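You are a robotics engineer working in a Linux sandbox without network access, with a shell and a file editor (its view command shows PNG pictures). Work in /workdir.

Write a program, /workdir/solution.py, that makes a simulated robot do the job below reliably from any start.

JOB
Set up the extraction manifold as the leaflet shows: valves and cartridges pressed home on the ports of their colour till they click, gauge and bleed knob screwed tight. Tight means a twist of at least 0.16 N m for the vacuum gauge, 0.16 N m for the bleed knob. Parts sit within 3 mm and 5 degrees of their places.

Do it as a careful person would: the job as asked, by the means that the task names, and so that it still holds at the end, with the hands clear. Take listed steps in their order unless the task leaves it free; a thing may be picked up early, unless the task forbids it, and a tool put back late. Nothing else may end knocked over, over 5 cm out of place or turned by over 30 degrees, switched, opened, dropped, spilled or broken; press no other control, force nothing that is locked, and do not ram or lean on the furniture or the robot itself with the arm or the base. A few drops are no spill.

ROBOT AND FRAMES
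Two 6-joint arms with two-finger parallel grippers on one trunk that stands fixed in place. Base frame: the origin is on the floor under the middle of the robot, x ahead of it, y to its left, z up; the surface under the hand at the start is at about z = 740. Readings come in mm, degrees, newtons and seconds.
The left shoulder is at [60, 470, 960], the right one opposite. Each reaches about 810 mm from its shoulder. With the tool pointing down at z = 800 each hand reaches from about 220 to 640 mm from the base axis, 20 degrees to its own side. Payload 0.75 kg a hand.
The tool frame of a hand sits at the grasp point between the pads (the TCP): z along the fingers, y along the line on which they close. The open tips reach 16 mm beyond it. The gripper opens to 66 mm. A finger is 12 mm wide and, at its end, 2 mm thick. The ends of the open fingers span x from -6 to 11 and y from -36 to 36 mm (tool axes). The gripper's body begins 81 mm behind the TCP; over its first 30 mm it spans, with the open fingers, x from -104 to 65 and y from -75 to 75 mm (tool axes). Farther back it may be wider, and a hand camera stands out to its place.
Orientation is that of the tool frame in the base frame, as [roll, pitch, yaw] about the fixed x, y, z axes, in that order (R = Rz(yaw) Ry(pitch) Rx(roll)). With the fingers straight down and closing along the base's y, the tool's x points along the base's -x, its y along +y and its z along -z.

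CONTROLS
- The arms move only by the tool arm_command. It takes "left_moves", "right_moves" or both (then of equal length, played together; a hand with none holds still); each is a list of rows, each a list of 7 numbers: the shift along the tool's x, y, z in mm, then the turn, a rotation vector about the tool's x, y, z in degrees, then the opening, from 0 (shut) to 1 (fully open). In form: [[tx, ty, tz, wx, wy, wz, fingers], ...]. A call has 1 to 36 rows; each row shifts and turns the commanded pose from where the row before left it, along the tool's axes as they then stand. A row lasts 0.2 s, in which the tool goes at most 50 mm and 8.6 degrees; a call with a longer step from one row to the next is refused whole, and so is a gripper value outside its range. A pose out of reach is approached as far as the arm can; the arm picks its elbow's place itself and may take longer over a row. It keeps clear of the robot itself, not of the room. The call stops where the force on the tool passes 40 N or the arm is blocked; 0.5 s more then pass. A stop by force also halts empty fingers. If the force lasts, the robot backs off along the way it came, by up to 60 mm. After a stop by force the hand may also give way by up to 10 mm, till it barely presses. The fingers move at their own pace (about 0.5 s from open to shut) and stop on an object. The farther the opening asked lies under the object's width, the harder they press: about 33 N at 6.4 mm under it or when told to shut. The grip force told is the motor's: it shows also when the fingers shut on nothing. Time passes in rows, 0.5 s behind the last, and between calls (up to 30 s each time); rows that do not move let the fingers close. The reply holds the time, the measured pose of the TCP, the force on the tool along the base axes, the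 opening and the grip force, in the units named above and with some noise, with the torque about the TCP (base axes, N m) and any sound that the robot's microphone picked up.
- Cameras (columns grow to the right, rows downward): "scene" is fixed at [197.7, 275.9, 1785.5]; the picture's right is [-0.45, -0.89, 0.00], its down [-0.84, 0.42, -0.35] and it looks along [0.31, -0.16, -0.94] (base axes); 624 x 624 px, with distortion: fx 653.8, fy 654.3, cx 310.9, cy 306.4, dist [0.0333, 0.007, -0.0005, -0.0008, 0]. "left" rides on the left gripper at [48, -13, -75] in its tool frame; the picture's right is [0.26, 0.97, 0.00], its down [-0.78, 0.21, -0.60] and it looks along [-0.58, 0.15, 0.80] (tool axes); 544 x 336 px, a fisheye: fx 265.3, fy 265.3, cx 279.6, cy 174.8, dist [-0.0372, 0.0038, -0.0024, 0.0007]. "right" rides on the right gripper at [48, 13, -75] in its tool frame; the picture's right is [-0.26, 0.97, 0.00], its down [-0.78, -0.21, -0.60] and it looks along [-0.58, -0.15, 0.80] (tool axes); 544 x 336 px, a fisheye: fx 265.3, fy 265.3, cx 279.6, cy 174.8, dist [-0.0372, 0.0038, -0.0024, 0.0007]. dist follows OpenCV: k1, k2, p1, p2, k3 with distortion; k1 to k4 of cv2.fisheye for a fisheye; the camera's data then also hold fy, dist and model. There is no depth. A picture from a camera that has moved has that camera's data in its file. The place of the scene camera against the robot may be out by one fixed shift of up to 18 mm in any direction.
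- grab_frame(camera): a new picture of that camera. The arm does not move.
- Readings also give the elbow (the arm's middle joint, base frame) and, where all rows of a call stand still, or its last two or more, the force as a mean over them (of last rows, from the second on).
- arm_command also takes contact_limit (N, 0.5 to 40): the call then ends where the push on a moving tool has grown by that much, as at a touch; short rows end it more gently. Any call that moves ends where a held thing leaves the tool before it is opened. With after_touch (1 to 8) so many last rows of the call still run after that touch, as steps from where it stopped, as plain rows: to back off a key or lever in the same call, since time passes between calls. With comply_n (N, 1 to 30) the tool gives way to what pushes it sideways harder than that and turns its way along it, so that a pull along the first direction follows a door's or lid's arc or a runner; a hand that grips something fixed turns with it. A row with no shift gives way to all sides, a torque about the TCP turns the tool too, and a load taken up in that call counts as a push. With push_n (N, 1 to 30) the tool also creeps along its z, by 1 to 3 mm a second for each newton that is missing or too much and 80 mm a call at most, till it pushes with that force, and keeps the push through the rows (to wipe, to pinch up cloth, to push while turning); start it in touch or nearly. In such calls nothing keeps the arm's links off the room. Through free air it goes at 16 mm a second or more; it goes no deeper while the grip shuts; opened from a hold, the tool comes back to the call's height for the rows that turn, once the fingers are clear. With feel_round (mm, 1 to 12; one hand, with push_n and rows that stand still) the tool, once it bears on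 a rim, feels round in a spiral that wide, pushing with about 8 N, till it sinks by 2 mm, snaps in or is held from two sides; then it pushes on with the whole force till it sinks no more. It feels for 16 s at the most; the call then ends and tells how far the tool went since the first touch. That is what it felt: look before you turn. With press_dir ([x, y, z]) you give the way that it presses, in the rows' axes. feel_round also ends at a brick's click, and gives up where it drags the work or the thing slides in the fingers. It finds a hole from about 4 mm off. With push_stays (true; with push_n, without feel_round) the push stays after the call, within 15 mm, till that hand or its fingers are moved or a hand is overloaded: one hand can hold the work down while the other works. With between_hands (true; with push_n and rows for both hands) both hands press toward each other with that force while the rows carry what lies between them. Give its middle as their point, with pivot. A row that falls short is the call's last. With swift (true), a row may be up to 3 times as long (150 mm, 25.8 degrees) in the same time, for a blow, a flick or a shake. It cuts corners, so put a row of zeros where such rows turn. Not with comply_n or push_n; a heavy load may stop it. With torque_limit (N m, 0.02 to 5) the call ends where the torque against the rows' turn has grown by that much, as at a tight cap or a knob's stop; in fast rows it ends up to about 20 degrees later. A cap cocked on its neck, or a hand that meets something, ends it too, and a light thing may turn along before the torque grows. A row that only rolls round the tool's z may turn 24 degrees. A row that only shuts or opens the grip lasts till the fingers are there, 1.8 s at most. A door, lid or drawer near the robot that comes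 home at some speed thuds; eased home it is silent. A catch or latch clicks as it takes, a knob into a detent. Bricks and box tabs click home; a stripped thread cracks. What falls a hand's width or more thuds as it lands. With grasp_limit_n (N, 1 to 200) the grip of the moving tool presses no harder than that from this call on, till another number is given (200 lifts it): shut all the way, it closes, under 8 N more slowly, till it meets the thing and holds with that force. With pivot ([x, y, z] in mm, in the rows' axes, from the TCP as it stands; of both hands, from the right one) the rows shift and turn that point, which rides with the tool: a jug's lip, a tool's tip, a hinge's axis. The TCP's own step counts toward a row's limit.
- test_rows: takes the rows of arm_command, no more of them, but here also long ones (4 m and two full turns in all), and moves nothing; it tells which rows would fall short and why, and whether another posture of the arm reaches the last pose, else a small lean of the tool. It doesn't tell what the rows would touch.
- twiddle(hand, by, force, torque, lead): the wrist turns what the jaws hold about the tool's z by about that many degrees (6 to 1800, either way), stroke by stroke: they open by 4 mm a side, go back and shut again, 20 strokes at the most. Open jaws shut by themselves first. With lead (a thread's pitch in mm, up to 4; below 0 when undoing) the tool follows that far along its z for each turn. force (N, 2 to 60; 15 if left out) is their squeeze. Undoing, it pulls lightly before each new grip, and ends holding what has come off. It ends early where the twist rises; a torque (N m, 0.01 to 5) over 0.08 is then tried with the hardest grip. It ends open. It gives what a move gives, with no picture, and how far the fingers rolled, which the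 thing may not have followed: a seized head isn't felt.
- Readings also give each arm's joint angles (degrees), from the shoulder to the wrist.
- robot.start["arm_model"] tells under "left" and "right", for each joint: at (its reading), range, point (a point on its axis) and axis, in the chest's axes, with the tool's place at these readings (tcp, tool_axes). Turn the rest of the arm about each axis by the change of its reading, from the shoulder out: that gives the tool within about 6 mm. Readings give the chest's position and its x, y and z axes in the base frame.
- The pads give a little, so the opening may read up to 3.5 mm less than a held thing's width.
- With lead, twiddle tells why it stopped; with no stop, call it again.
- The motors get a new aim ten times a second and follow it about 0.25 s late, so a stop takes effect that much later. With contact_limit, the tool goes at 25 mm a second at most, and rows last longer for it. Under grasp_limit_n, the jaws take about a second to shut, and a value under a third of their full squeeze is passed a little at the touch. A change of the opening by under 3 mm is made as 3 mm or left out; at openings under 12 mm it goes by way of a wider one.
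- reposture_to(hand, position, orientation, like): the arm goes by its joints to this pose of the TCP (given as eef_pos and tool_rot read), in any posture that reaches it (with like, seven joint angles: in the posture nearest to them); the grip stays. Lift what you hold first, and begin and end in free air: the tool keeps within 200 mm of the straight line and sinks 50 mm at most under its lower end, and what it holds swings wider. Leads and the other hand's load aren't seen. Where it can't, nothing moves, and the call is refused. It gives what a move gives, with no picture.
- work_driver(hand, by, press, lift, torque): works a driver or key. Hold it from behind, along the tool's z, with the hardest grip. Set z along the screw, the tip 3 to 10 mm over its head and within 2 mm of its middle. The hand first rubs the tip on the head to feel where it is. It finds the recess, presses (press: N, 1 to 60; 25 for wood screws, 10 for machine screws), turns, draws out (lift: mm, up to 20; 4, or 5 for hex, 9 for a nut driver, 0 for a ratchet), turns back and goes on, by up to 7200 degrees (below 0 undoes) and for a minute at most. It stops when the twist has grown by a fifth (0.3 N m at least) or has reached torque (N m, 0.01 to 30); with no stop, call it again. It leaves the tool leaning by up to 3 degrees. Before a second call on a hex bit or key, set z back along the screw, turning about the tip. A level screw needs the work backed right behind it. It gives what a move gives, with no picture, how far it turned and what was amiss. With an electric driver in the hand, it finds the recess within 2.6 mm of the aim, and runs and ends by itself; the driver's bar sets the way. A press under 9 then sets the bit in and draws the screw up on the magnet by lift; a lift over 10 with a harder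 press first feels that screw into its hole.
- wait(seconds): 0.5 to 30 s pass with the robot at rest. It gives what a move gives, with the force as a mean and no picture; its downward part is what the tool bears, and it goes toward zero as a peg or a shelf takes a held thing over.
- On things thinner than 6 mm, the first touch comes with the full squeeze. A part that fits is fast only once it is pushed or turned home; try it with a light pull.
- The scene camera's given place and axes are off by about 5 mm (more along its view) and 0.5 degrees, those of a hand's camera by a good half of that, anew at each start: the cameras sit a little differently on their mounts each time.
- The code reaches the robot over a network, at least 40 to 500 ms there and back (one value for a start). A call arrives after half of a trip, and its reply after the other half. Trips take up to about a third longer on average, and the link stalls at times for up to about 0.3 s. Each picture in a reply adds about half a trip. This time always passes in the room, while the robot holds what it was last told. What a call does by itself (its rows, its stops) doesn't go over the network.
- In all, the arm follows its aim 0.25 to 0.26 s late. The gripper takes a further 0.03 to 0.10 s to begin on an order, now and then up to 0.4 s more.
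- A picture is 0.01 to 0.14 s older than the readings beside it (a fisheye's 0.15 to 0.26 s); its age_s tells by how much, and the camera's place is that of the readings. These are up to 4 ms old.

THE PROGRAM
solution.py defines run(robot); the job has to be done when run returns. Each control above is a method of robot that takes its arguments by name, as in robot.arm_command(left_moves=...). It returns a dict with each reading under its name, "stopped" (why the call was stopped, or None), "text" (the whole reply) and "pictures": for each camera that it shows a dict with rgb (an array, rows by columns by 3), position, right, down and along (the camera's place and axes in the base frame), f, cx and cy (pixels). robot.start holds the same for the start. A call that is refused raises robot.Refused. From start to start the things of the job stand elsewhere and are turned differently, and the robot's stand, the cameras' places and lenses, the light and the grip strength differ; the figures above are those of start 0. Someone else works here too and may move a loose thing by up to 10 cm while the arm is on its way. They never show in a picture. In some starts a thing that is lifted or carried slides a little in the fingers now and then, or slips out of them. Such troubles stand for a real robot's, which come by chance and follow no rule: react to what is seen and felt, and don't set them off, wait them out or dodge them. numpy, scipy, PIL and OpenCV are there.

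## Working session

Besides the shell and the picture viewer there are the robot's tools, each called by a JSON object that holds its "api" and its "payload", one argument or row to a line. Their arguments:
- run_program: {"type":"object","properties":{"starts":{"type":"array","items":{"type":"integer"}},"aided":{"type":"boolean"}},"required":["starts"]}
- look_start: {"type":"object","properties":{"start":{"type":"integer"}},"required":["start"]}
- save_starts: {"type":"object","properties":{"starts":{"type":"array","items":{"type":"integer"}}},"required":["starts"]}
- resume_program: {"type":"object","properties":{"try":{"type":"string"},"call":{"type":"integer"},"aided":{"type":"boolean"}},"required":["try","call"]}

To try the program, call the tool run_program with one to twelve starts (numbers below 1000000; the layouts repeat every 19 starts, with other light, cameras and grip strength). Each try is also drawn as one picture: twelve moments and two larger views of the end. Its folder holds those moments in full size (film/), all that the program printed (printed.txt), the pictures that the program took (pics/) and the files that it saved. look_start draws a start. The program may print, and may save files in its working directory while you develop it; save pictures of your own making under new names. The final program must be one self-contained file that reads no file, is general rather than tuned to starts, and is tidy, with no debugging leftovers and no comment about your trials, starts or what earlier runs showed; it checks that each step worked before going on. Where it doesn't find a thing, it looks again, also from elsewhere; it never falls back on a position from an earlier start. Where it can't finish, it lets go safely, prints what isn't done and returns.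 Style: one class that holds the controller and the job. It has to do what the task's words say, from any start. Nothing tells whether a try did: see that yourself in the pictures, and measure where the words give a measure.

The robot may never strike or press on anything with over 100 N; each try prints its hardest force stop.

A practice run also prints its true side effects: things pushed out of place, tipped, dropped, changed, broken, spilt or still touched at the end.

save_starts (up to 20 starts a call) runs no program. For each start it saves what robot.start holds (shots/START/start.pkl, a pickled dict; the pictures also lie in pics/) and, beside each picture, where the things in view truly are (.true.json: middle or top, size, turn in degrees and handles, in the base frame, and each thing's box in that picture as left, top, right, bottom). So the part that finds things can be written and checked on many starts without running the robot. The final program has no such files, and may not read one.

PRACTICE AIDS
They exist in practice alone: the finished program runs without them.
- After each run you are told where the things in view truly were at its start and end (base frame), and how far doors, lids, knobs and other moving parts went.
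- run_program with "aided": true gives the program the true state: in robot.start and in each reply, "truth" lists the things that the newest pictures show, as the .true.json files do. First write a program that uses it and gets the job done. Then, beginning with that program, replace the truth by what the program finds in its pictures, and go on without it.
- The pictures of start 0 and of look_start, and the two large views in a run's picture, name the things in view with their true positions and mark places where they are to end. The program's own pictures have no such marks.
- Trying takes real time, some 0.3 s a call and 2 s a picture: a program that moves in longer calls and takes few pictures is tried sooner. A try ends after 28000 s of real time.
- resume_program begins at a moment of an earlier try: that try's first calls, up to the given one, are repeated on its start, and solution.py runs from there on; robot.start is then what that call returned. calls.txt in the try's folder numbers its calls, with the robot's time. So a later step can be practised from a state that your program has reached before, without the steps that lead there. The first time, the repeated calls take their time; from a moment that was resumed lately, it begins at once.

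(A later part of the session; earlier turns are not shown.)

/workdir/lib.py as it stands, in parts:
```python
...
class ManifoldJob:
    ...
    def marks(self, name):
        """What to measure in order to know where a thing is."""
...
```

{"api": "run_program", "payload": {
  "starts": [1,2,3,4,5,6,7,8,9,10,11,12],
  "aided": true
}}

```text
start 1: the program ran to its end; ended at 1778 s after 524 calls; force stops 7, the hardest at 40 N; side effects: sp bleed is still touched; picture: runs/035_start1/film.png
truly, at the start (base frame, mm): vial rack middle [465.0, 325.0, 781.0], turned -85.0 degrees; amber vial middle [579.0, 420.0, 782.0], turned -78.0 degrees; amber vial middle [589.0, 375.0, 782.0], turned -78.0 degrees; amber vial middle [599.0, 330.0, 782.0], turned -78.0 degrees; amber vial middle [609.0, 285.0, 782.0], turned -78.0 degrees; manifold lid middle [705.0, 329.0, 760.0], turned -88.0 degrees; flow valve middle [428.0, -243.0, 764.0], turned -103.0 degrees; flow valve middle [449.0, -153.0, 764.0], turned -103.0 degrees; flow valve middle [418.0, -288.0, 764.0], turned -103.0 degrees; flow valve middle [438.0, -198.0, 764.0], turned -103.0 degrees; extraction cartridge middle [487.0, -209.0, 786.0], turned -103.0 degrees; extraction cartridge middle [466.0, -299.0, 786.0], turned -103.0 degrees; extraction cartridge middle [497.0, -164.0, 786.0], turned -103.0 degrees; extraction cartridge middle [477.0, -254.0, 786.0], turned -103.0 degrees; vacuum gauge middle [642.0, -139.0, 757.0], turned -61.0 degrees; bleed knob middle [658.0, -334.0, 750.0], turned -119.0 degrees
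truly, at the end (base frame, mm): vial rack middle [599.0, 10.0, 792.0], turned -119.0 degrees; amber vial middle [562.0, -56.0, 792.0], turned -124.0 degrees; amber vial middle [582.0, -21.0, 792.0], turned 178.0 degrees; amber vial middle [616.0, 41.0, 792.0], turned -121.0 degrees; amber vial middle [635.0, 77.0, 792.0], turned -155.0 degrees; manifold lid middle [705.0, 329.0, 760.0], turned -88.0 degrees; flow valve middle [428.0, -243.0, 764.0], turned -103.0 degrees; flow valve middle [449.0, -153.0, 764.0], turned -103.0 degrees; flow valve middle [418.0, -288.0, 764.0], turned -103.0 degrees; flow valve middle [438.0, -198.0, 764.0], turned -103.0 degrees; extraction cartridge middle [487.0, -209.0, 786.0], turned -103.0 degrees; extraction cartridge middle [466.0, -299.0, 786.0], turned -103.0 degrees; extraction cartridge middle [497.0, -164.0, 786.0], turned -103.0 degrees; extraction cartridge middle [477.0, -254.0, 786.0], turned -103.0 degrees; vacuum gauge middle [642.0, -139.0, 757.0], turned -61.0 degrees; bleed knob middle [497.0, -101.0, 800.0], turned -117.0 degrees

start 2: the program ran to its end; ended at 2471 s after 1075 calls; force stops 0; side effects: none; picture: runs/035_start2/film.png
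truly, at the start (base frame, mm): vial rack middle [387.0, 349.0, 781.0], turned -70.0 degrees; amber vial middle [500.0, 450.0, 782.0], turned -73.0 degrees; amber vial middle [513.0, 406.0, 782.0], turned -73.0 degrees; amber vial middle [527.0, 362.0, 782.0], turned -73.0 degrees; amber vial middle [540.0, 318.0, 782.0], turned -73.0 degrees; manifold lid middle [757.0, 340.0, 760.0], turned -67.0 degrees; flow valve middle [413.0, -241.0, 764.0], turned -75.0 degrees; flow valve middle [390.0, -153.0, 764.0], turned -75.0 degrees; flow valve middle [425.0, -286.0, 764.0], turned -75.0 degrees; flow valve middle [402.0, -197.0, 764.0], turned -75.0 degrees; extraction cartridge middle [450.0, -184.0, 786.0], turned -75.0 degrees; extraction cartridge middle [473.0, -273.0, 786.0], turned -75.0 degrees; extraction cartridge middle [438.0, -140.0, 786.0], turned -75.0 degrees; extraction cartridge middle [462.0, -229.0, 786.0], turned -75.0 degrees; vacuum gauge middle [575.0, -218.0, 757.0], turned -96.0 degrees; bleed knob middle [655.0, -328.0, 750.0], turned -54.0 degrees
truly, at the end (base frame, mm): vial rack middle [536.0, 69.0, 792.0], turned -90.0 degrees; amber vial middle [536.0, 144.0, 792.0], turned -143.0 degrees; manifold lid middle [535.0, 70.0, 858.0], turned -90.0 degrees; flow valve middle [535.0, 145.0, 863.0], turned -7.0 degrees; flow valve middle [535.0, 105.0, 862.0], turned -21.0 degrees; flow valve middle [536.0, 35.0, 862.0], turned -36.0 degrees; flow valve middle [536.0, -5.0, 862.0], turned -41.0 degrees; extraction cartridge middle [534.0, 145.0, 907.0], turned -25.0 degrees; extraction cartridge middle [535.0, 105.0, 907.0], turned -92.0 degrees; extraction cartridge middle [536.0, 35.0, 907.0], turned -44.0 degrees; extraction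 cartridge middle [536.0, -5.0, 907.0], turned -90.0 degrees; vacuum gauge middle [569.0, -73.0, 807.0], turned -113.0 degrees; bleed knob middle [503.0, -74.0, 800.0], turned -45.0 degrees

start 3: the program ran to its end; ended at 2086 s after 1022 calls; force stops 2, the hardest at 40 N; side effects: none; picture: runs/035_start3/film.png
truly, at the start (base frame, mm): vial rack middle [410.0, 281.0, 781.0], turned -86.0 degrees; amber vial middle [528.0, 375.0, 782.0], turned -83.0 degrees; amber vial middle [534.0, 330.0, 782.0], turned -83.0 degrees; amber vial middle [539.0, 284.0, 782.0], turned -83.0 degrees; amber vial middle [545.0, 238.0, 782.0], turned -83.0 degrees; manifold lid middle [766.0, 358.0, 760.0], turned -106.0 degrees; flow valve middle [434.0, -304.0, 765.0], turned -64.0 degrees; flow valve middle [394.0, -221.0, 764.0], turned -64.0 degrees; flow valve middle [453.0, -345.0, 765.0], turned -64.0 degrees; flow valve middle [414.0, -262.0, 764.0], turned -64.0 degrees; extraction cartridge middle [459.0, -241.0, 786.0], turned -64.0 degrees; extraction cartridge middle [499.0, -324.0, 787.0], turned -64.0 degrees; extraction cartridge middle [439.0, -199.0, 786.0], turned -64.0 degrees; extraction cartridge middle [479.0, -282.0, 786.0], turned -64.0 degrees; vacuum gauge middle [604.0, -184.0, 757.0], turned -118.0 degrees; bleed knob middle [586.0, -291.0, 750.0], turned -71.0 degrees
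truly, at the end (base frame, mm): vial rack middle [535.0, 73.0, 792.0], turned -89.0 degrees; manifold lid middle [536.0, 70.0, 858.0], turned -89.0 degrees; flow valve middle [535.0, 145.0, 862.0], turned 3.0 degrees; flow valve middle [536.0, 105.0, 863.0], turned -30.0 degrees; flow valve middle [537.0, 35.0, 862.0], turned -64.0 degrees; flow valve middle [537.0, -5.0, 862.0], turned -18.0 degrees; extraction cartridge middle [535.0, 145.0, 907.0], turned 65.0 degrees; extraction cartridge middle [536.0, 105.0, 907.0], turned -68.0 degrees; extraction cartridge middle [537.0, 35.0, 907.0], turned -31.0 degrees; extraction cartridge middle [537.0, -5.0, 906.0], turned -15.0 degrees; vacuum gauge middle [571.0, -73.0, 807.0], turned -102.0 degrees; bleed knob middle [505.0, -74.0, 800.0], turned -54.0 degrees

start 4: the program ran to its end; ended at 1778 s after 859 calls; force stops 0; side effects: sp lid is still touched; picture: runs/035_start4/film.png
truly, at the start (base frame, mm): vial rack middle [415.0, 297.0, 781.0], turned -126.0 degrees; amber vial middle [572.0, 456.0, 782.0], turned -90.0 degrees; amber vial middle [572.0, 410.0, 782.0], turned -90.0 degrees; amber vial middle [572.0, 364.0, 782.0], turned -90.0 degrees; amber vial middle [571.0, 318.0, 782.0], turned -90.0 degrees; manifold lid middle [708.0, 345.0, 760.0], turned -95.0 degrees; flow valve middle [448.0, -264.0, 764.0], turned -115.0 degrees; flow valve middle [487.0, -181.0, 764.0], turned -115.0 degrees; flow valve middle [428.0, -306.0, 764.0], turned -115.0 degrees; flow valve middle [467.0, -223.0, 764.0], turned -115.0 degrees; extraction cartridge middle [513.0, -244.0, 786.0], turned -115.0 degrees; extraction cartridge middle [474.0, -327.0, 787.0], turned -115.0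 degrees; extraction cartridge middle [532.0, -202.0, 786.0], turned -115.0 degrees; extraction cartridge middle [493.0, -286.0, 787.0], turned -115.0 degrees; vacuum gauge middle [664.0, -216.0, 757.0], turned -114.0 degrees; bleed knob middle [626.0, -304.0, 750.0], turned -65.0 degrees
truly, at the end (base frame, mm): vial rack middle [530.0, 68.0, 792.0], turned -94.0 degrees; amber vial middle [525.0, -7.0, 792.0], turned -149.0 degrees; amber vial middle [528.0, 33.0, 792.0], turned -159.0 degrees; manifold lid middle [539.0, 69.0, 865.0], turned -91.0 degrees; flow valve middle [448.0, -264.0, 764.0], turned -115.0 degrees; flow valve middle [487.0, -181.0, 764.0], turned -115.0 degrees; flow valve middle [428.0, -306.0, 764.0], turned -115.0 degrees; flow valve middle [467.0, -223.0, 764.0], turned -115.0 degrees; extraction cartridge middle [513.0, -244.0, 786.0], turned -115.0 degrees; extraction cartridge middle [474.0, -327.0, 787.0], turned -115.0 degrees; extraction cartridge middle [532.0, -202.0, 786.0], turned -115.0 degrees; extraction cartridge middle [493.0, -286.0, 787.0], turned -115.0 degrees; vacuum gauge middle [551.0, -79.0, 807.0], turned -99.0 degrees; bleed knob middle [486.0, -74.0, 800.0], turned -39.0 degrees; glass vacuum tank middle [528.0, 37.0, 792.0], turned -94.0 degrees; vial block middle [571.0, 387.0, 749.0], turned -90.0 degrees

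start 5: the program ran to its end; ended at 1455 s after 697 calls; force stops 0; side effects: none; picture: runs/035_start5/film.png
truly, at the start (base frame, mm): vial rack middle [376.0, 242.0, 781.0], turned -112.0 degrees; amber vial middle [520.0, 405.0, 782.0], turned -58.0 degrees; amber vial middle [545.0, 366.0, 782.0], turned -58.0 degrees; amber vial middle [570.0, 327.0, 782.0], turned -58.0 degrees; amber vial middle [594.0, 288.0, 782.0], turned -58.0 degrees; manifold lid middle [756.0, 358.0, 760.0], turned -109.0 degrees; flow valve middle [393.0, -266.0, 764.0], turned -76.0 degrees; flow valve middle [370.0, -176.0, 764.0], turned -76.0 degrees; flow valve middle [404.0, -310.0, 764.0], turned -76.0 degrees; flow valve middle [381.0, -221.0, 764.0], turned -76.0 degrees; extraction cartridge middle [430.0, -209.0, 786.0], turned -76.0 degrees; extraction cartridge middle [452.0, -298.0, 786.0], turned -76.0 degrees; extraction cartridge middle [419.0, -164.0, 786.0], turned -76.0 degrees; extraction cartridge middle [441.0, -254.0, 786.0], turned -76.0 degrees; vacuum gauge middle [531.0, -184.0, 757.0], turned -109.0 degrees; bleed knob middle [583.0, -301.0, 750.0], turned -120.0 degrees
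truly, at the end (base frame, mm): vial rack middle [538.0, 72.0, 792.0], turned -87.0 degrees; amber vial middle [541.0, -3.0, 792.0], turned -161.0 degrees; amber vial middle [539.0, 37.0, 792.0], turned -91.0 degrees; amber vial middle [536.0, 106.0, 792.0], turned -68.0 degrees; amber vial middle [534.0, 147.0, 792.0], turned -119.0 degrees; manifold lid middle [849.0, 380.0, 760.0], turned -110.0 degrees; flow valve middle [393.0, -266.0, 764.0], turned -76.0 degrees; flow valve middle [370.0, -176.0, 764.0], turned -76.0 degrees; flow valve middle [404.0, -310.0, 764.0], turned -76.0 degrees; flow valve middle [381.0, -221.0, 764.0], turned -76.0 degrees; extraction cartridge middle [430.0, -209.0, 786.0], turned -76.0 degrees; extraction cartridge middle [452.0, -298.0, 786.0], turned -76.0 degrees; extraction cartridge middle [419.0, -164.0, 786.0], turned -76.0 degrees; extraction cartridge middle [441.0, -254.0, 786.0], turned -76.0 degrees; vacuum gauge middle [579.0, -71.0, 807.0], turned -138.0 degrees; bleed knob middle [513.0, -75.0, 800.0], turned -93.0 degrees

start 6: the program ran to its end; ended at 1966 s after 888 calls; force stops 0; side effects: none; picture: runs/035_start6/film.png
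truly, at the start (base frame, mm): vial rack middle [453.0, 358.0, 781.0], turned -55.0 degrees; amber vial middle [592.0, 389.0, 782.0], turned -89.0 degrees; amber vial middle [592.0, 343.0, 782.0], turned -89.0 degrees; amber vial middle [593.0, 297.0, 782.0], turned -89.0 degrees; amber vial middle [593.0, 251.0, 782.0], turned -89.0 degrees; manifold lid middle [706.0, 375.0, 760.0], turned -102.0 degrees; flow valve middle [499.0, -269.0, 764.0], turned -94.0 degrees; flow valve middle [507.0, -178.0, 764.0], turned -94.0 degrees; flow valve middle [496.0, -315.0, 764.0], turned -94.0 degrees; flow valve middle [503.0, -223.0, 764.0], turned -94.0 degrees; extraction cartridge middle [553.0, -227.0, 786.0], turned -94.0 degrees; extraction cartridge middle [546.0, -319.0, 786.0], turned -94.0 degrees; extraction cartridge middle [557.0, -181.0, 786.0], turned -94.0 degrees; extraction cartridge middle [549.0, -273.0, 786.0], turned -94.0 degrees; vacuum gauge middle [629.0, -179.0, 757.0], turned -66.0 degrees; bleed knob middle [642.0, -269.0, 750.0], turned -66.0 degrees
truly, at the end (base frame, mm): vial rack middle [534.0, 72.0, 792.0], turned -90.0 degrees; amber vial middle [534.0, -3.0, 792.0], turned -138.0 degrees; amber vial middle [533.0, 37.0, 792.0], turned -121.0 degrees; amber vial middle [533.0, 107.0, 792.0], turned -99.0 degrees; amber vial middle [534.0, 147.0, 792.0], turned -154.0 degrees; manifold lid middle [535.0, 71.0, 858.0], turned -90.0 degrees; flow valve middle [535.0, 146.0, 862.0], turned -15.0 degrees; flow valve middle [535.0, 106.0, 863.0], turned -117.0 degrees; flow valve middle [535.0, 36.0, 863.0], turned -44.0 degrees; flow valve middle [535.0, -4.0, 863.0], turned -45.0 degrees; extraction cartridge middle [534.0, 146.0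, 907.0], turned -22.0 degrees; extraction cartridge middle [535.0, 106.0, 907.0], turned -72.0 degrees; extraction cartridge middle [375.0, -58.0, 749.0], turned -85.0 degrees; extraction cartridge middle [544.0, -278.0, 786.0], turned -95.0 degrees; vacuum gauge middle [568.0, -74.0, 807.0], turned -15.0 degrees; bleed knob middle [502.0, -74.0, 800.0], turned -56.0 degrees

start 7: the program ran to its end; ended at 2202 s after 926 calls; force stops 0; side effects: none; picture: runs/035_start7/film.png
truly, at the start (base frame, mm): vial rack middle [470.0, 310.0, 781.0], turned -63.0 degrees; amber vial middle [596.0, 415.0, 782.0], turned -91.0 degrees; amber vial middle [594.0, 369.0, 782.0], turned -91.0 degrees; amber vial middle [593.0, 323.0, 782.0], turned -91.0 degrees; amber vial middle [592.0, 277.0, 782.0], turned -91.0 degrees; manifold lid middle [706.0, 376.0, 760.0], turned -79.0 degrees; flow valve middle [389.0, -248.0, 764.0], turned -113.0 degrees; flow valve middle [425.0, -163.0, 764.0], turned -113.0 degrees; flow valve middle [372.0, -291.0, 764.0], turned -113.0 degrees; flow valve middle [407.0, -206.0, 764.0], turned -113.0 degrees; extraction cartridge middle [453.0, -225.0, 786.0], turned -113.0 degrees; extraction cartridge middle [418.0, -310.0, 786.0], turned -113.0 degrees; extraction cartridge middle [471.0, -183.0, 786.0], turned -113.0 degrees; extraction cartridge middle [435.0, -268.0, 786.0], turned -113.0 degrees; vacuum gauge middle [546.0, -196.0, 757.0], turned -120.0 degrees; bleed knob middle [619.0, -340.0, 750.0], turned -119.0 degrees
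truly, at the end (base frame, mm): vial rack middle [536.0, 69.0, 792.0], turned -91.0 degrees; manifold lid middle [534.0, 70.0, 858.0], turned -90.0 degrees; flow valve middle [535.0, 145.0, 862.0], turned -66.0 degrees; flow valve middle [534.0, 105.0, 862.0], turned -40.0 degrees; flow valve middle [534.0, 35.0, 862.0], turned -122.0 degrees; flow valve middle [534.0, -5.0, 862.0], turned -80.0 degrees; extraction cartridge middle [535.0, 145.0, 907.0], turned -147.0 degrees; extraction cartridge middle [534.0, 105.0, 907.0], turned -37.0 degrees; extraction cartridge middle [534.0, 35.0, 907.0], turned -79.0 degrees; extraction cartridge middle [534.0, -5.0, 907.0], turned -62.0 degrees; vacuum gauge middle [566.0, -74.0, 807.0], turned -150.0 degrees; bleed knob middle [500.0, -74.0, 800.0], turned -89.0 degrees

start 8: the program ran to its end; ended at 1766 s after 515 calls; force stops 7, the hardest at 45 N; side effects: sp tank is still touched; sp bleed is still touched; picture: runs/035_start8/film.png
truly, at the start (base frame, mm): vial rack middle [491.0, 376.0, 781.0], turned -76.0 degrees; amber vial middle [605.0, 411.0, 782.0], turned -94.0 degrees; amber vial middle [602.0, 365.0, 782.0], turned -94.0 degrees; amber vial middle [599.0, 319.0, 782.0], turned -94.0 degrees; amber vial middle [596.0, 273.0, 782.0], turned -94.0 degrees; manifold lid middle [755.0, 334.0, 760.0], turned -94.0 degrees; flow valve middle [441.0, -300.0, 765.0], turned -66.0 degrees; flow valve middle [403.0, -217.0, 764.0], turned -66.0 degrees; flow valve middle [460.0, -342.0, 765.0], turned -66.0 degrees; flow valve middle [422.0, -259.0, 764.0], turned -66.0 degrees; extraction cartridge middle [467.0, -238.0, 786.0], turned -66.0 degrees; extraction cartridge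 middle [505.0, -322.0, 787.0], turned -66.0 degrees; extraction cartridge middle [448.0, -196.0, 786.0], turned -66.0 degrees; extraction cartridge middle [486.0, -280.0, 786.0], turned -66.0 degrees; vacuum gauge middle [598.0, -237.0, 757.0], turned -98.0 degrees; bleed knob middle [582.0, -331.0, 750.0], turned -69.0 degrees
truly, at the end (base frame, mm): vial rack middle [601.0, 18.0, 792.0], turned -124.0 degrees; amber vial middle [559.0, -44.0, 792.0], turned -162.0 degrees; amber vial middle [582.0, -11.0, 792.0], turned 158.0 degrees; amber vial middle [621.0, 48.0, 792.0], turned -140.0 degrees; amber vial middle [643.0, 81.0, 792.0], turned 177.0 degrees; manifold lid middle [755.0, 334.0, 760.0], turned -94.0 degrees; flow valve middle [441.0, -300.0, 765.0], turned -66.0 degrees; flow valve middle [403.0, -217.0, 764.0], turned -66.0 degrees; flow valve middle [460.0, -342.0, 765.0], turned -66.0 degrees; flow valve middle [422.0, -259.0, 764.0], turned -66.0 degrees; extraction cartridge middle [467.0, -238.0, 786.0], turned -66.0 degrees; extraction cartridge middle [505.0, -322.0, 787.0], turned -66.0 degrees; extraction cartridge middle [448.0, -196.0, 786.0], turned -66.0 degrees; extraction cartridge middle [486.0, -280.0, 786.0], turned -66.0 degrees; vacuum gauge middle [598.0, -237.0, 757.0], turned -98.0 degrees; bleed knob middle [490.0, -83.0, 800.0], turned -74.0 degrees

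start 9: the program ran to its end; ended at 2528 s after 1037 calls; force stops 0; side effects: none; picture: runs/035_start9/film.png
truly, at the start (base frame, mm): vial rack middle [459.0, 331.0, 781.0], turned -81.0 degrees; amber vial middle [622.0, 314.0, 782.0], turned -89.0 degrees; amber vial middle [622.0, 268.0, 782.0], turned -89.0 degrees; amber vial middle [623.0, 222.0, 782.0], turned -89.0 degrees; amber vial middle [624.0, 176.0, 782.0], turned -89.0 degrees; manifold lid middle [738.0, 356.0, 760.0], turned -81.0 degrees; flow valve middle [391.0, -257.0, 764.0], turned -76.0 degrees; flow valve middle [368.0, -168.0, 764.0], turned -76.0 degrees; flow valve middle [402.0, -302.0, 764.0], turned -76.0 degrees; flow valve middle [379.0, -213.0, 764.0], turned -76.0 degrees; extraction cartridge middle [428.0, -200.0, 786.0], turned -76.0 degrees; extraction cartridge middle [451.0, -290.0, 786.0], turned -76.0 degrees; extraction cartridge middle [417.0, -156.0, 786.0], turned -76.0 degrees; extraction cartridge middle [439.0, -245.0, 786.0], turned -76.0 degrees; vacuum gauge middle [645.0, -214.0, 757.0], turned -123.0 degrees; bleed knob middle [542.0, -252.0, 750.0], turned -110.0 degrees
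truly, at the end (base frame, mm): vial rack middle [534.0, 66.0, 792.0], turned -92.0 degrees; manifold lid middle [535.0, 67.0, 858.0], turned -92.0 degrees; flow valve middle [538.0, 142.0, 863.0], turned -65.0 degrees; flow valve middle [536.0, 102.0, 863.0], turned -25.0 degrees; flow valve middle [534.0, 32.0, 862.0], turned -84.0 degrees; flow valve middle [532.0, -8.0, 863.0], turned -99.0 degrees; extraction cartridge middle [538.0, 142.0, 907.0], turned -29.0 degrees; extraction cartridge middle [536.0, 102.0, 907.0], turned -64.0 degrees; extraction cartridge middle [533.0, 32.0, 907.0], turned -45.0 degrees; extraction cartridge middle [532.0, -8.0, 907.0], turned -90.0 degrees; vacuum gauge middle [562.0, -78.0, 807.0], turned -120.0 degrees; bleed knob middle [496.0, -76.0, 800.0], turned -107.0 degrees

start 10: the program ran to its end; ended at 2176 s after 986 calls; force stops 2, the hardest at 40 N; side effects: none; picture: runs/035_start10/film.png
truly, at the start (base frame, mm): vial rack middle [414.0, 263.0, 781.0], turned -89.0 degrees; amber vial middle [578.0, 453.0, 782.0], turned -77.0 degrees; amber vial middle [588.0, 409.0, 782.0], turned -77.0 degrees; amber vial middle [599.0, 364.0, 782.0], turned -77.0 degrees; amber vial middle [609.0, 319.0, 782.0], turned -77.0 degrees; manifold lid middle [721.0, 366.0, 760.0], turned -96.0 degrees; flow valve middle [408.0, -257.0, 764.0], turned -122.0 degrees; flow valve middle [457.0, -180.0, 764.0], turned -122.0 degrees; flow valve middle [383.0, -296.0, 764.0], turned -122.0 degrees; flow valve middle [432.0, -218.0, 764.0], turned -122.0 degrees; extraction cartridge middle [475.0, -245.0, 786.0], turned -122.0 degrees; extraction cartridge middle [425.0, -323.0, 787.0], turned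 -122.0 degrees; extraction cartridge middle [499.0, -206.0, 786.0], turned -122.0 degrees; extraction cartridge middle [450.0, -284.0, 787.0], turned -122.0 degrees; vacuum gauge middle [592.0, -191.0, 757.0], turned -115.0 degrees; bleed knob middle [729.0, -299.0, 750.0], turned -113.0 degrees
truly, at the end (base frame, mm): vial rack middle [548.0, 80.0, 792.0], turned -83.0 degrees; manifold lid middle [549.0, 80.0, 858.0], turned -83.0 degrees; flow valve middle [408.0, -257.0, 764.0], turned -122.0 degrees; flow valve middle [543.0, 116.0, 865.0], turned -22.0 degrees; flow valve middle [383.0, -296.0, 765.0], turned -122.0 degrees; flow valve middle [432.0, -218.0, 764.0], turned -122.0 degrees; extraction cartridge middle [475.0, -245.0, 787.0], turned -122.0 degrees; extraction cartridge middle [425.0, -323.0, 787.0], turned -122.0 degrees; extraction cartridge middle [500.0, -206.0, 787.0], turned -121.0 degrees; extraction cartridge middle [450.0, -284.0, 787.0], turned -122.0 degrees; vacuum gauge middle [600.0, -59.0, 807.0], turned -134.0 degrees; bleed knob middle [535.0, -68.0, 800.0], turned -102.0 degrees; glass vacuum tank middle [554.0, 50.0, 792.0], turned -83.0 degrees; leaflet middle [802.0, -27.0, 873.0], turned -85.0 degrees; vial block middle [593.0, 386.0, 749.0], turned -77.0 degrees; wiper motor middle [515.0, -585.0, 792.0], turned -90.0 degrees

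start 11: the program ran to its end; ended at 725 s after 317 calls; force stops 0; side effects: none; picture: runs/035_start11/film.png
truly, at the start (base frame, mm): vial rack middle [367.0, 318.0, 781.0], turned -61.0 degrees; amber vial middle [599.0, 404.0, 782.0], turned -125.0 degrees; amber vial middle [573.0, 367.0, 782.0], turned -125.0 degrees; amber vial middle [546.0, 329.0, 782.0], turned -125.0 degrees; amber vial middle [520.0, 291.0, 782.0], turned -125.0 degrees; manifold lid middle [765.0, 328.0, 760.0], turned -91.0 degrees; flow valve middle [476.0, -311.0, 765.0], turned -87.0 degrees; flow valve middle [471.0, -219.0, 764.0], turned -87.0 degrees; flow valve middle [478.0, -357.0, 765.0], turned -87.0 degrees; flow valve middle [473.0, -265.0, 764.0], turned -87.0 degrees; extraction cartridge middle [523.0, -262.0, 786.0], turned -87.0 degrees; extraction cartridge middle [528.0, -354.0, 787.0], turned -87.0 degrees; extraction cartridge middle [521.0, -216.0, 786.0], turned -87.0 degrees; extraction cartridge middle [526.0, -308.0, 787.0], turned -87.0 degrees; vacuum gauge middle [631.0, -67.0, 757.0], turned -84.0 degrees; bleed knob middle [676.0, -256.0, 750.0], turned -124.0 degrees
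truly, at the end (base frame, mm): vial rack middle [533.0, 70.0, 792.0], turned -91.0 degrees; amber vial middle [532.0, -4.0, 792.0], turned -131.0 degrees; amber vial middle [533.0, 36.0, 792.0], turned 174.0 degrees; amber vial middle [533.0, 106.0, 792.0], turned -141.0 degrees; amber vial middle [534.0, 146.0, 792.0], turned 170.0 degrees; manifold lid middle [765.0, 328.0, 760.0], turned -91.0 degrees; flow valve middle [476.0, -311.0, 765.0], turned -87.0 degrees; flow valve middle [471.0, -219.0, 764.0], turned -87.0 degrees; flow valve middle [478.0, -357.0, 765.0], turned -87.0 degrees; flow valve middle [473.0, -265.0, 764.0], turned -87.0 degrees; extraction cartridge middle [523.0, -262.0, 786.0], turned -87.0 degrees; extraction cartridge middle [528.0, -354.0, 787.0], turned -87.0 degrees; extraction cartridge middle [521.0, -216.0, 786.0], turned -87.0 degrees; extraction cartridge middle [526.0, -308.0, 787.0], turned -87.0 degrees; vacuum gauge middle [615.0, -50.0, 758.0], turned -106.0 degrees; bleed knob middle [498.0, -75.0, 800.0], turned -104.0 degrees

start 12: the program ran to its end; ended at 1757 s after 490 calls; force stops 0; side effects: sp bleed is still touched; picture: runs/035_start12/film.png
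truly, at the start (base frame, mm): vial rack middle [391.0, 277.0, 781.0], turned -92.0 degrees; amber vial middle [502.0, 415.0, 782.0], turned -80.0 degrees; amber vial middle [510.0, 370.0, 782.0], turned -80.0 degrees; amber vial middle [518.0, 324.0, 782.0], turned -80.0 degrees; amber vial middle [527.0, 279.0, 782.0], turned -80.0 degrees; manifold lid middle [704.0, 368.0, 760.0], turned -79.0 degrees; flow valve middle [360.0, -230.0, 764.0], turned -93.0 degrees; flow valve middle [365.0, -138.0, 764.0], turned -93.0 degrees; flow valve middle [357.0, -276.0, 764.0], turned -93.0 degrees; flow valve middle [362.0, -184.0, 764.0], turned -93.0 degrees; extraction cartridge middle [412.0, -186.0, 786.0], turned -93.0 degrees; extraction cartridge middle [407.0, -278.0, 786.0], turned -93.0 degrees; extraction cartridge middle [415.0, -141.0, 786.0], turned -93.0 degrees; extraction cartridge middle [409.0, -232.0, 786.0], turned -93.0 degrees; vacuum gauge middle [584.0, -165.0, 757.0], turned -100.0 degrees; bleed knob middle [685.0, -216.0, 750.0], turned -121.0 degrees
truly, at the end (base frame, mm): vial rack middle [545.0, 76.0, 792.0], turned -85.0 degrees; amber vial middle [551.0, 1.0, 792.0], turned -121.0 degrees; amber vial middle [548.0, 41.0, 792.0], turned -104.0 degrees; amber vial middle [542.0, 111.0, 792.0], turned -83.0 degrees; amber vial middle [537.0, 151.0, 792.0], turned -138.0 degrees; manifold lid middle [704.0, 368.0, 760.0], turned -79.0 degrees; flow valve middle [360.0, -230.0, 764.0], turned -93.0 degrees; flow valve middle [365.0, -138.0, 764.0], turned -93.0 degrees; flow valve middle [357.0, -276.0, 764.0], turned -93.0 degrees; flow valve middle [362.0, -184.0, 764.0], turned -93.0 degrees; extraction cartridge middle [412.0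, -186.0, 786.0], turned -93.0 degrees; extraction cartridge middle [407.0, -278.0, 786.0], turned -93.0 degrees; extraction cartridge middle [415.0, -141.0, 786.0], turned -93.0 degrees; extraction cartridge middle [409.0, -232.0, 786.0], turned -93.0 degrees; vacuum gauge middle [584.0, -165.0, 757.0], turned -100.0 degrees; bleed knob middle [527.0, -72.0, 800.0], turned -82.0 degrees
```

```bash
cd /workdir && cat > sm.py <<'E'
# python3 sm.py 035 [starts] : summary
import sys,glob,re
for d in sorted(glob.glob(f'runs/{sys.argv[1]}_start*'),key=lambda d:int(d.split('start')[1])):
    if sys.argv[2:] and d.split('start')[1] not in sys.argv[2:]: continue
    T=open(d+'/printed.txt').read().split('\n'); out=[]; n=0; marks=[]
    for l in T:
        m=re.match(r'\s*\[(\d+)\]',l)
        if m: n=int(m[1])
        if l.startswith('== MARK'): marks.append(l.split('call ')[1].split()[0])
        if l.startswith('Trouble') or 'Error' in l or 'left the tool' in l or 'thud' in l or 'crack' in l: out.append(f'{n}:{l.strip()[:90] if not l.strip().startswith("[") else re.sub(r"^.*stopped=","",l)[:90]}')
    print(d.split('/')[1],'marks',' '.join(marks)); [print('    ',o) for o in out]
E
python3 sm.py 035
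```

```text
035_start1 marks 13 76 113 152 190 223 524
     314:Trouble: the knob does not get tight.
     337:stopped in row 27 (right hand): the held thing left the tool; the commanded pose is now th
     341:stopped in row 23 (right hand): the held thing left the tool; the commanded pose is now th
     342:stopped in row 30 (right hand): the held thing left the tool; the commanded pose is now th
     343:stopped in row 28 (right hand): the held thing left the tool; the commanded pose is now th
     346:stopped in row 27 (right hand): the held thing left the tool; the commanded pose is now th
     347:stopped in row 27 (right hand): the held thing left the tool; the commanded pose is now th
     348:stopped in row 28 (right hand): the held thing left the tool; the commanded pose is now th
     349:stopped in row 28 (right hand): the held thing left the tool; the commanded pose is now th
     352:stopped in row 27 (right hand): the held thing left the tool; the commanded pose is now th
     353:stopped in row 28 (right hand): the held thing left the tool; the commanded pose is now th
     354:stopped in row 28 (right hand): the held thing left the tool; the commanded pose is now th
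     355:stopped in row 28 (right hand): the held thing left the tool; the commanded pose is now th
     358:stopped in row 27 (right hand): the held thing left the tool; the commanded pose is now th
     359:stopped in row 25 (right hand): the held thing left the tool; the commanded pose is now th
     360:stopped in row 30 (right hand): the held thing left the tool; the commanded pose is now th
     361:stopped in row 28 (right hand): the held thing left the tool; the commanded pose is now th
     364:stopped in row 25 (right hand): the held thing left the tool; the commanded pose is now th
     365:stopped in row 27 (right hand): the held thing left the tool; the commanded pose is now th
     366:stopped in row 30 (right hand): the held thing left the tool; the commanded pose is now th
     367:stopped in row 25 (right hand): the held thing left the tool; the commanded pose is now th
     370:stopped in row 29 (right hand): the held thing left the tool; the commanded pose is now th
     371:stopped in row 28 (right hand): the held thing left the tool; the commanded pose is now th
     372:stopped in row 29 (right hand): the held thing left the tool; the commanded pose is now th
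     373:stopped in row 25 (right hand): the held thing left the tool; the commanded pose is now th
     376:stopped in row 29 (right hand): the held thing left the tool; the commanded pose is now th
     377:stopped in row 28 (right hand): the held thing left the tool; the commanded pose is now th
     378:stopped in row 28 (right hand): the held thing left the tool; the commanded pose is now th
     379:stopped in row 28 (right hand): the held thing left the tool; the commanded pose is now th
     382:stopped in row 27 (right hand): the held thing left the tool; the commanded pose is now th
     383:stopped in row 27 (right hand): the held thing left the tool; the commanded pose is now th
     384:stopped in row 28 (right hand): the held thing left the tool; the commanded pose is now th
     385:stopped in row 28 (right hand): the held thing left the tool; the commanded pose is now th
     385:Trouble: the knob does not get tight.
     398:stopped in row 26 (right hand): the held thing left the tool; the commanded pose is now th
     399:stopped in row 26 (right hand): the held thing left the tool; the commanded pose is now th
     400:stopped in row 26 (right hand): the held thing left the tool; the commanded pose is now th
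     403:stopped in row 29 (right hand): the held thing left the tool; the commanded pose is now th
     404:stopped in row 25 (right hand): the held thing left the tool; the commanded pose is now th
     405:stopped in row 28 (right hand): the held thing left the tool; the commanded pose is now th
     406:stopped in row 28 (right hand): the held thing left the tool; the commanded pose is now th
     409:stopped in row 28 (right hand): the held thing left the tool; the commanded pose is now th
     410:stopped in row 25 (right hand): the held thing left the tool; the commanded pose is now th
     415:stopped in row 35 (right hand): the held thing left the tool; the commanded pose is now th
     416:stopped in row 26 (right hand): the held thing left the tool; the commanded pose is now th
     417:stopped in row 27 (right hand): the held thing left the tool; the commanded pose is now th
     418:stopped in row 27 (right hand): the held thing left the tool; the commanded pose is now th
     421:stopped in row 27 (right hand): the held thing left the tool; the commanded pose is now th
     422:stopped in row 28 (right hand): the held thing left the tool; the commanded pose is now th
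     423:stopped in row 28 (right hand): the held thing left the tool; the commanded pose is now th
     424:stopped in row 29 (right hand): the held thing left the tool; the commanded pose is now th
     428:stopped in row 33 (right hand): the held thing left the tool; the commanded pose is now th
     429:stopped in row 28 (right hand): the held thing left the tool; the commanded pose is now th
     430:stopped in row 27 (right hand): the held thing left the tool; the commanded pose is now th
     433:stopped in row 28 (right hand): the held thing left the tool; the commanded pose is now th
     434:stopped in row 28 (right hand): the held thing left the tool; the commanded pose is now th
     435:stopped in row 28 (right hand): the held thing left the tool; the commanded pose is now th
     436:stopped in row 28 (right hand): the held thing left the tool; the commanded pose is now th
     439:stopped in row 28 (right hand): the held thing left the tool; the commanded pose is now th
     440:stopped in row 28 (right hand): the held thing left the tool; the commanded pose is now th
     441:stopped in row 28 (right hand): the held thing left the tool; the commanded pose is now th
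     442:stopped in row 28 (right hand): the held thing left the tool; the commanded pose is now th
     445:stopped in row 28 (right hand): the held thing left the tool; the commanded pose is now th
     446:stopped in row 28 (right hand): the held thing left the tool; the commanded pose is now th
     448:stopped in row 36 (right hand): the held thing left the tool; the commanded pose is now th
     451:stopped in row 26 (right hand): the held thing left the tool; the commanded pose is now th
     452:stopped in row 29 (right hand): the held thing left the tool; the commanded pose is now th
     453:stopped in row 26 (right hand): the held thing left the tool; the commanded pose is now th
     454:stopped in row 28 (right hand): the held thing left the tool; the commanded pose is now th
     454:Trouble: the knob does not get tight.
     467:stopped in row 26 (right hand): the held thing left the tool; the commanded pose is now th
     468:stopped in row 27 (right hand): the held thing left the tool; the commanded pose is now th
     469:stopped in row 29 (right hand): the held thing left the tool; the commanded pose is now th
     470:stopped in row 26 (right hand): the held thing left the tool; the commanded pose is now th
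     473:stopped in row 27 (right hand): the held thing left the tool; the commanded pose is now th
     475:stopped in row 36 (right hand): the held thing left the tool; the commanded pose is now th
     476:stopped in row 26 (right hand): the held thing left the tool; the commanded pose is now th
     479:stopped in row 28 (right hand): the held thing left the tool; the commanded pose is now th
     480:stopped in row 29 (right hand): the held thing left the tool; the commanded pose is now th
     481:stopped in row 29 (right hand): the held thing left the tool; the commanded pose is now th
     482:stopped in row 25 (right hand): the held thing left the tool; the commanded pose is now th
     485:stopped in row 27 (right hand): the held thing left the tool; the commanded pose is now th
     486:stopped in row 29 (right hand): the held thing left the tool; the commanded pose is now th
     487:stopped in row 28 (right hand): the held thing left the tool; the commanded pose is now th
     488:stopped in row 28 (right hand): the held thing left the tool; the commanded pose is now th
     491:stopped in row 26 (right hand): the held thing left the tool; the commanded pose is now th
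     492:stopped in row 28 (right hand): the held thing left the tool; the commanded pose is now th
     493:stopped in row 27 (right hand): the held thing left the tool; the commanded pose is now th
     494:stopped in row 28 (right hand): the held thing left the tool; the commanded pose is now th
     497:stopped in row 29 (right hand): the held thing left the tool; the commanded pose is now th
     498:stopped in row 26 (right hand): the held thing left the tool; the commanded pose is now th
     499:stopped in row 27 (right hand): the held thing left the tool; the commanded pose is now th
     500:stopped in row 29 (right hand): the held thing left the tool; the commanded pose is now th
     503:stopped in row 26 (right hand): the held thing left the tool; the commanded pose is now th
     504:stopped in row 27 (right hand): the held thing left the tool; the commanded pose is now th
     505:stopped in row 27 (right hand): the held thing left the tool; the commanded pose is now th
     506:stopped in row 30 (right hand): the held thing left the tool; the commanded pose is now th
     509:stopped in row 29 (right hand): the held thing left the tool; the commanded pose is now th
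     510:stopped in row 28 (right hand): the held thing left the tool; the commanded pose is now th
     511:stopped in row 26 (right hand): the held thing left the tool; the commanded pose is now th
     512:stopped in row 31 (right hand): the held thing left the tool; the commanded pose is now th
     515:stopped in row 28 (right hand): the held thing left the tool; the commanded pose is now th
     516:stopped in row 28 (right hand): the held thing left the tool; the commanded pose is now th
     517:stopped in row 28 (right hand): the held thing left the tool; the commanded pose is now th
     521:stopped in row 35 (right hand): the held thing left the tool; the commanded pose is now th
     522:stopped in row 30 (right hand): the held thing left the tool; the commanded pose is now th
     523:stopped in row 26 (right hand): the held thing left the tool; the commanded pose is now th
     524:stopped in row 28 (right hand): the held thing left the tool; the commanded pose is now th
     524:Trouble: the knob does not get tight.
035_start2 marks 13 55 140 177 250 289 416 551 593 665 747 789 825 911 995 1035 1072 1075
     94:Trouble: the vial 1 does not sit right.
     214:Trouble: the vial 3 does not sit right.
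     380:Trouble: the knob does not get tight.
035_start3 marks 13 53 197 233 268 307 391 466 511 595 685 727 763 850 934 980 1019 1022
     96:Trouble: the vial 1 does not sit right.
     138:Trouble: the vial 1 does not sit right.
     146:Trouble: the tank is not where it was.
035_start4 marks 13 67 104 138 173 206 284 416 859
     23:Trouble: the rack is not where it was.
     533:Trouble: the lid does not go into its place.
     632:Trouble: the lid does not go into its place.
     748:Trouble: the lid does not go into its place.
     859:Trouble: the lid does not go into its place.
035_start5 marks 13 59 106 257 445 488 570 679 697
     391:Trouble: the vial 3 does not go into its place.
     692:Trouble: the lid is not where it was.
     697:Trouble: the lid is out of reach.
     697:Trouble: the lid is out of reach.
     697:Trouble: the lid is out of reach.
035_start6 marks 13 56 94 159 196 235 317 403 443 515 592 635 677 759 842 888
     852:Trouble: the green cartridge is not in the fingers.
     866:Trouble: the tray is not where it was.
     877:Trouble: the tray is not where it was.
     888:Trouble: the tray is not where it was.
035_start7 marks 13 56 97 136 177 212 292 370 415 495 585 630 675 761 847 886 923 926
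035_start8 marks 13 56 96 130 167 203 515
     283:stopped in row 24 (right hand): the held thing left the tool; the commanded pose is now th
     284:stopped in row 32 (right hand): the held thing left the tool; the commanded pose is now th
     287:stopped in row 29 (right hand): the held thing left the tool; the commanded pose is now th
     288:stopped in row 30 (right hand): the held thing left the tool; the commanded pose is now th
     289:stopped in row 27 (right hand): the held thing left the tool; the commanded pose is now th
     290:stopped in row 31 (right hand): the held thing left the tool; the commanded pose is now th
     293:stopped in row 28 (right hand): the held thing left the tool; the commanded pose is now th
     294:stopped in row 30 (right hand): the held thing left the tool; the commanded pose is now th
     295:stopped in row 28 (right hand): the held thing left the tool; the commanded pose is now th
     296:stopped in row 30 (right hand): the held thing left the tool; the commanded pose is now th
     299:stopped in row 28 (right hand): the held thing left the tool; the commanded pose is now th
     300:stopped in row 30 (right hand): the held thing left the tool; the commanded pose is now th
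     301:stopped in row 27 (right hand): the held thing left the tool; the commanded pose is now th
     302:stopped in row 30 (right hand): the held thing left the tool; the commanded pose is now th
     302:Trouble: the knob does not get tight.
     314:stopped in row 29 (right hand): the held thing left the tool; the commanded pose is now th
     315:stopped in row 26 (right hand): the held thing left the tool; the commanded pose is now th
     316:stopped in row 29 (right hand): the held thing left the tool; the commanded pose is now th
     317:stopped in row 29 (right hand): the held thing left the tool; the commanded pose is now th
     320:stopped in row 28 (right hand): the held thing left the tool; the commanded pose is now th
     321:stopped in row 29 (right hand): the held thing left the tool; the commanded pose is now th
     322:stopped in row 29 (right hand): the held thing left the tool; the commanded pose is now th
     323:stopped in row 29 (right hand): the held thing left the tool; the commanded pose is now th
     328:stopped in row 36 (right hand): the held thing left the tool; the commanded pose is now th
     329:stopped in row 26 (right hand): the held thing left the tool; the commanded pose is now th
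     332:stopped in row 30 (right hand): the held thing left the tool; the commanded pose is now th
     333:stopped in row 29 (right hand): the held thing left the tool; the commanded pose is now th
     334:stopped in row 29 (right hand): the held thing left the tool; the commanded pose is now th
     335:stopped in row 29 (right hand): the held thing left the tool; the commanded pose is now th
     338:stopped in row 30 (right hand): the held thing left the tool; the commanded pose is now th
     339:stopped in row 29 (right hand): the held thing left the tool; the commanded pose is now th
     340:stopped in row 29 (right hand): the held thing left the tool; the commanded pose is now th
     341:stopped in row 29 (right hand): the held thing left the tool; the commanded pose is now th
     344:stopped in row 29 (right hand): the held thing left the tool; the commanded pose is now th
     345:stopped in row 30 (right hand): the held thing left the tool; the commanded pose is now th
     346:stopped in row 29 (right hand): the held thing left the tool; the commanded pose is now th
     347:stopped in row 29 (right hand): the held thing left the tool; the commanded pose is now th
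     350:stopped in row 31 (right hand): the held thing left the tool; the commanded pose is now th
     351:stopped in row 28 (right hand): the held thing left the tool; the commanded pose is now th
     352:stopped in row 31 (right hand): the held thing left the tool; the commanded pose is now th
     353:stopped in row 29 (right hand): the held thing left the tool; the commanded pose is now th
     356:stopped in row 31 (right hand): the held thing left the tool; the commanded pose is now th
     357:stopped in row 28 (right hand): the held thing left the tool; the commanded pose is now th
     358:stopped in row 29 (right hand): the held thing left the tool; the commanded pose is now th
     359:stopped in row 29 (right hand): the held thing left the tool; the commanded pose is now th
     362:stopped in row 31 (right hand): the held thing left the tool; the commanded pose is now th
     363:stopped in row 29 (right hand): the held thing left the tool; the commanded pose is now th
     364:stopped in row 28 (right hand): the held thing left the tool; the commanded pose is now th
     365:stopped in row 29 (right hand): the held thing left the tool; the commanded pose is now th
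     368:stopped in row 30 (right hand): the held thing left the tool; the commanded pose is now th
     369:stopped in row 31 (right hand): the held thing left the tool; the commanded pose is now th
     370:stopped in row 28 (right hand): the held thing left the tool; the commanded pose is now th
     371:stopped in row 33 (right hand): the held thing left the tool; the commanded pose is now th
     371:Trouble: the knob does not get tight.
     384:stopped in row 30 (right hand): the held thing left the tool; the commanded pose is now th
     385:stopped in row 28 (right hand): the held thing left the tool; the commanded pose is now th
     386:stopped in row 32 (right hand): the held thing left the tool; the commanded pose is now th
     387:stopped in row 30 (right hand): the held thing left the tool; the commanded pose is now th
     390:stopped in row 28 (right hand): the held thing left the tool; the commanded pose is now th
     391:stopped in row 28 (right hand): the held thing left the tool; the commanded pose is now th
     392:stopped in row 31 (right hand): the held thing left the tool; the commanded pose is now th
     393:stopped in row 28 (right hand): the held thing left the tool; the commanded pose is now th
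     396:stopped in row 31 (right hand): the held thing left the tool; the commanded pose is now th
     397:stopped in row 29 (right hand): the held thing left the tool; the commanded pose is now th
     398:stopped in row 29 (right hand): the held thing left the tool; the commanded pose is now th
     399:stopped in row 32 (right hand): the held thing left the tool; the commanded pose is now th
     402:stopped in row 29 (right hand): the held thing left the tool; the commanded pose is now th
     403:stopped in row 28 (right hand): the held thing left the tool; the commanded pose is now th
     404:stopped in row 30 (right hand): the held thing left the tool; the commanded pose is now th
     405:stopped in row 29 (right hand): the held thing left the tool; the commanded pose is now th
     408:stopped in row 32 (right hand): the held thing left the tool; the commanded pose is now th
     409:stopped in row 27 (right hand): the held thing left the tool; the commanded pose is now th
     410:stopped in row 29 (right hand): the held thing left the tool; the commanded pose is now th
     411:stopped in row 29 (right hand): the held thing left the tool; the commanded pose is now th
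     414:stopped in row 32 (right hand): the held thing left the tool; the commanded pose is now th
     415:stopped in row 29 (right hand): the held thing left the tool; the commanded pose is now th
     416:stopped in row 29 (right hand): the held thing left the tool; the commanded pose is now th
     417:stopped in row 27 (right hand): the held thing left the tool; the commanded pose is now th
     420:stopped in row 31 (right hand): the held thing left the tool; the commanded pose is now th
     421:stopped in row 28 (right hand): the held thing left the tool; the commanded pose is now th
     422:stopped in row 31 (right hand): the held thing left the tool; the commanded pose is now th
     423:stopped in row 29 (right hand): the held thing left the tool; the commanded pose is now th
     426:stopped in row 30 (right hand): the held thing left the tool; the commanded pose is now th
     427:stopped in row 29 (right hand): the held thing left the tool; the commanded pose is now th
     428:stopped in row 27 (right hand): the held thing left the tool; the commanded pose is now th
     429:stopped in row 31 (right hand): the held thing left the tool; the commanded pose is now th
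     432:stopped in row 30 (right hand): the held thing left the tool; the commanded pose is now th
     433:stopped in row 29 (right hand): the held thing left the tool; the commanded pose is now th
     434:stopped in row 30 (right hand): the held thing left the tool; the commanded pose is now th
     435:stopped in row 30 (right hand): the held thing left the tool; the commanded pose is now th
     438:stopped in row 29 (right hand): the held thing left the tool; the commanded pose is now th
     439:stopped in row 28 (right hand): the held thing left the tool; the commanded pose is now th
     440:stopped in row 32 (right hand): the held thing left the tool; the commanded pose is now th
     441:stopped in row 29 (right hand): the held thing left the tool; the commanded pose is now th
     441:Trouble: the knob does not get tight.
     454:stopped in row 32 (right hand): the held thing left the tool; the commanded pose is now th
     456:stopped in row 31 (right hand): the held thing left the tool; the commanded pose is now th
     460:stopped in row 29 (right hand): the held thing left the tool; the commanded pose is now th
     462:stopped in row 32 (right hand): the held thing left the tool; the commanded pose is now th
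     467:stopped in row 32 (right hand): the held thing left the tool; the commanded pose is now th
     511:Trouble: the knob does not get tight.
035_start9 marks 13 60 102 159 197 237 342 494 536 621 707 747 788 872 957 996 1034 1037
     250:Trouble: the knob is not where it was.
     458:Trouble: the gauge does not get tight.
035_start10 marks 13 55 89 128 167 452 604 703 748 986
     296:Trouble: the vial 4 does not go into its place.
     425:Trouble: the vial 4 does not go into its place.
     542:Trouble: the knob does not get tight.
     828:Trouble: the yellow valve did not click.
     889:Trouble: the yellow valve did not click.
     930:Trouble: the yellow valve did not click.
     973:Trouble: the yellow valve did not click.
035_start11 marks 13 52 96 135 172 209 288 317
     302:Trouble: the gauge is not in the fingers.
     302:Trouble: the gauge was not found.
     302:Trouble: the gauge was not found.
     302:Trouble: the gauge was not found.
035_start12 marks 13 71 110 146 183 223 490
     23:Trouble: the rack is not where it was.
     309:Trouble: the knob does not get tight.
     368:Trouble: the knob does not get tight.
     427:Trouble: the knob does not get tight.
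     486:Trouble: the knob does not get tight.
```

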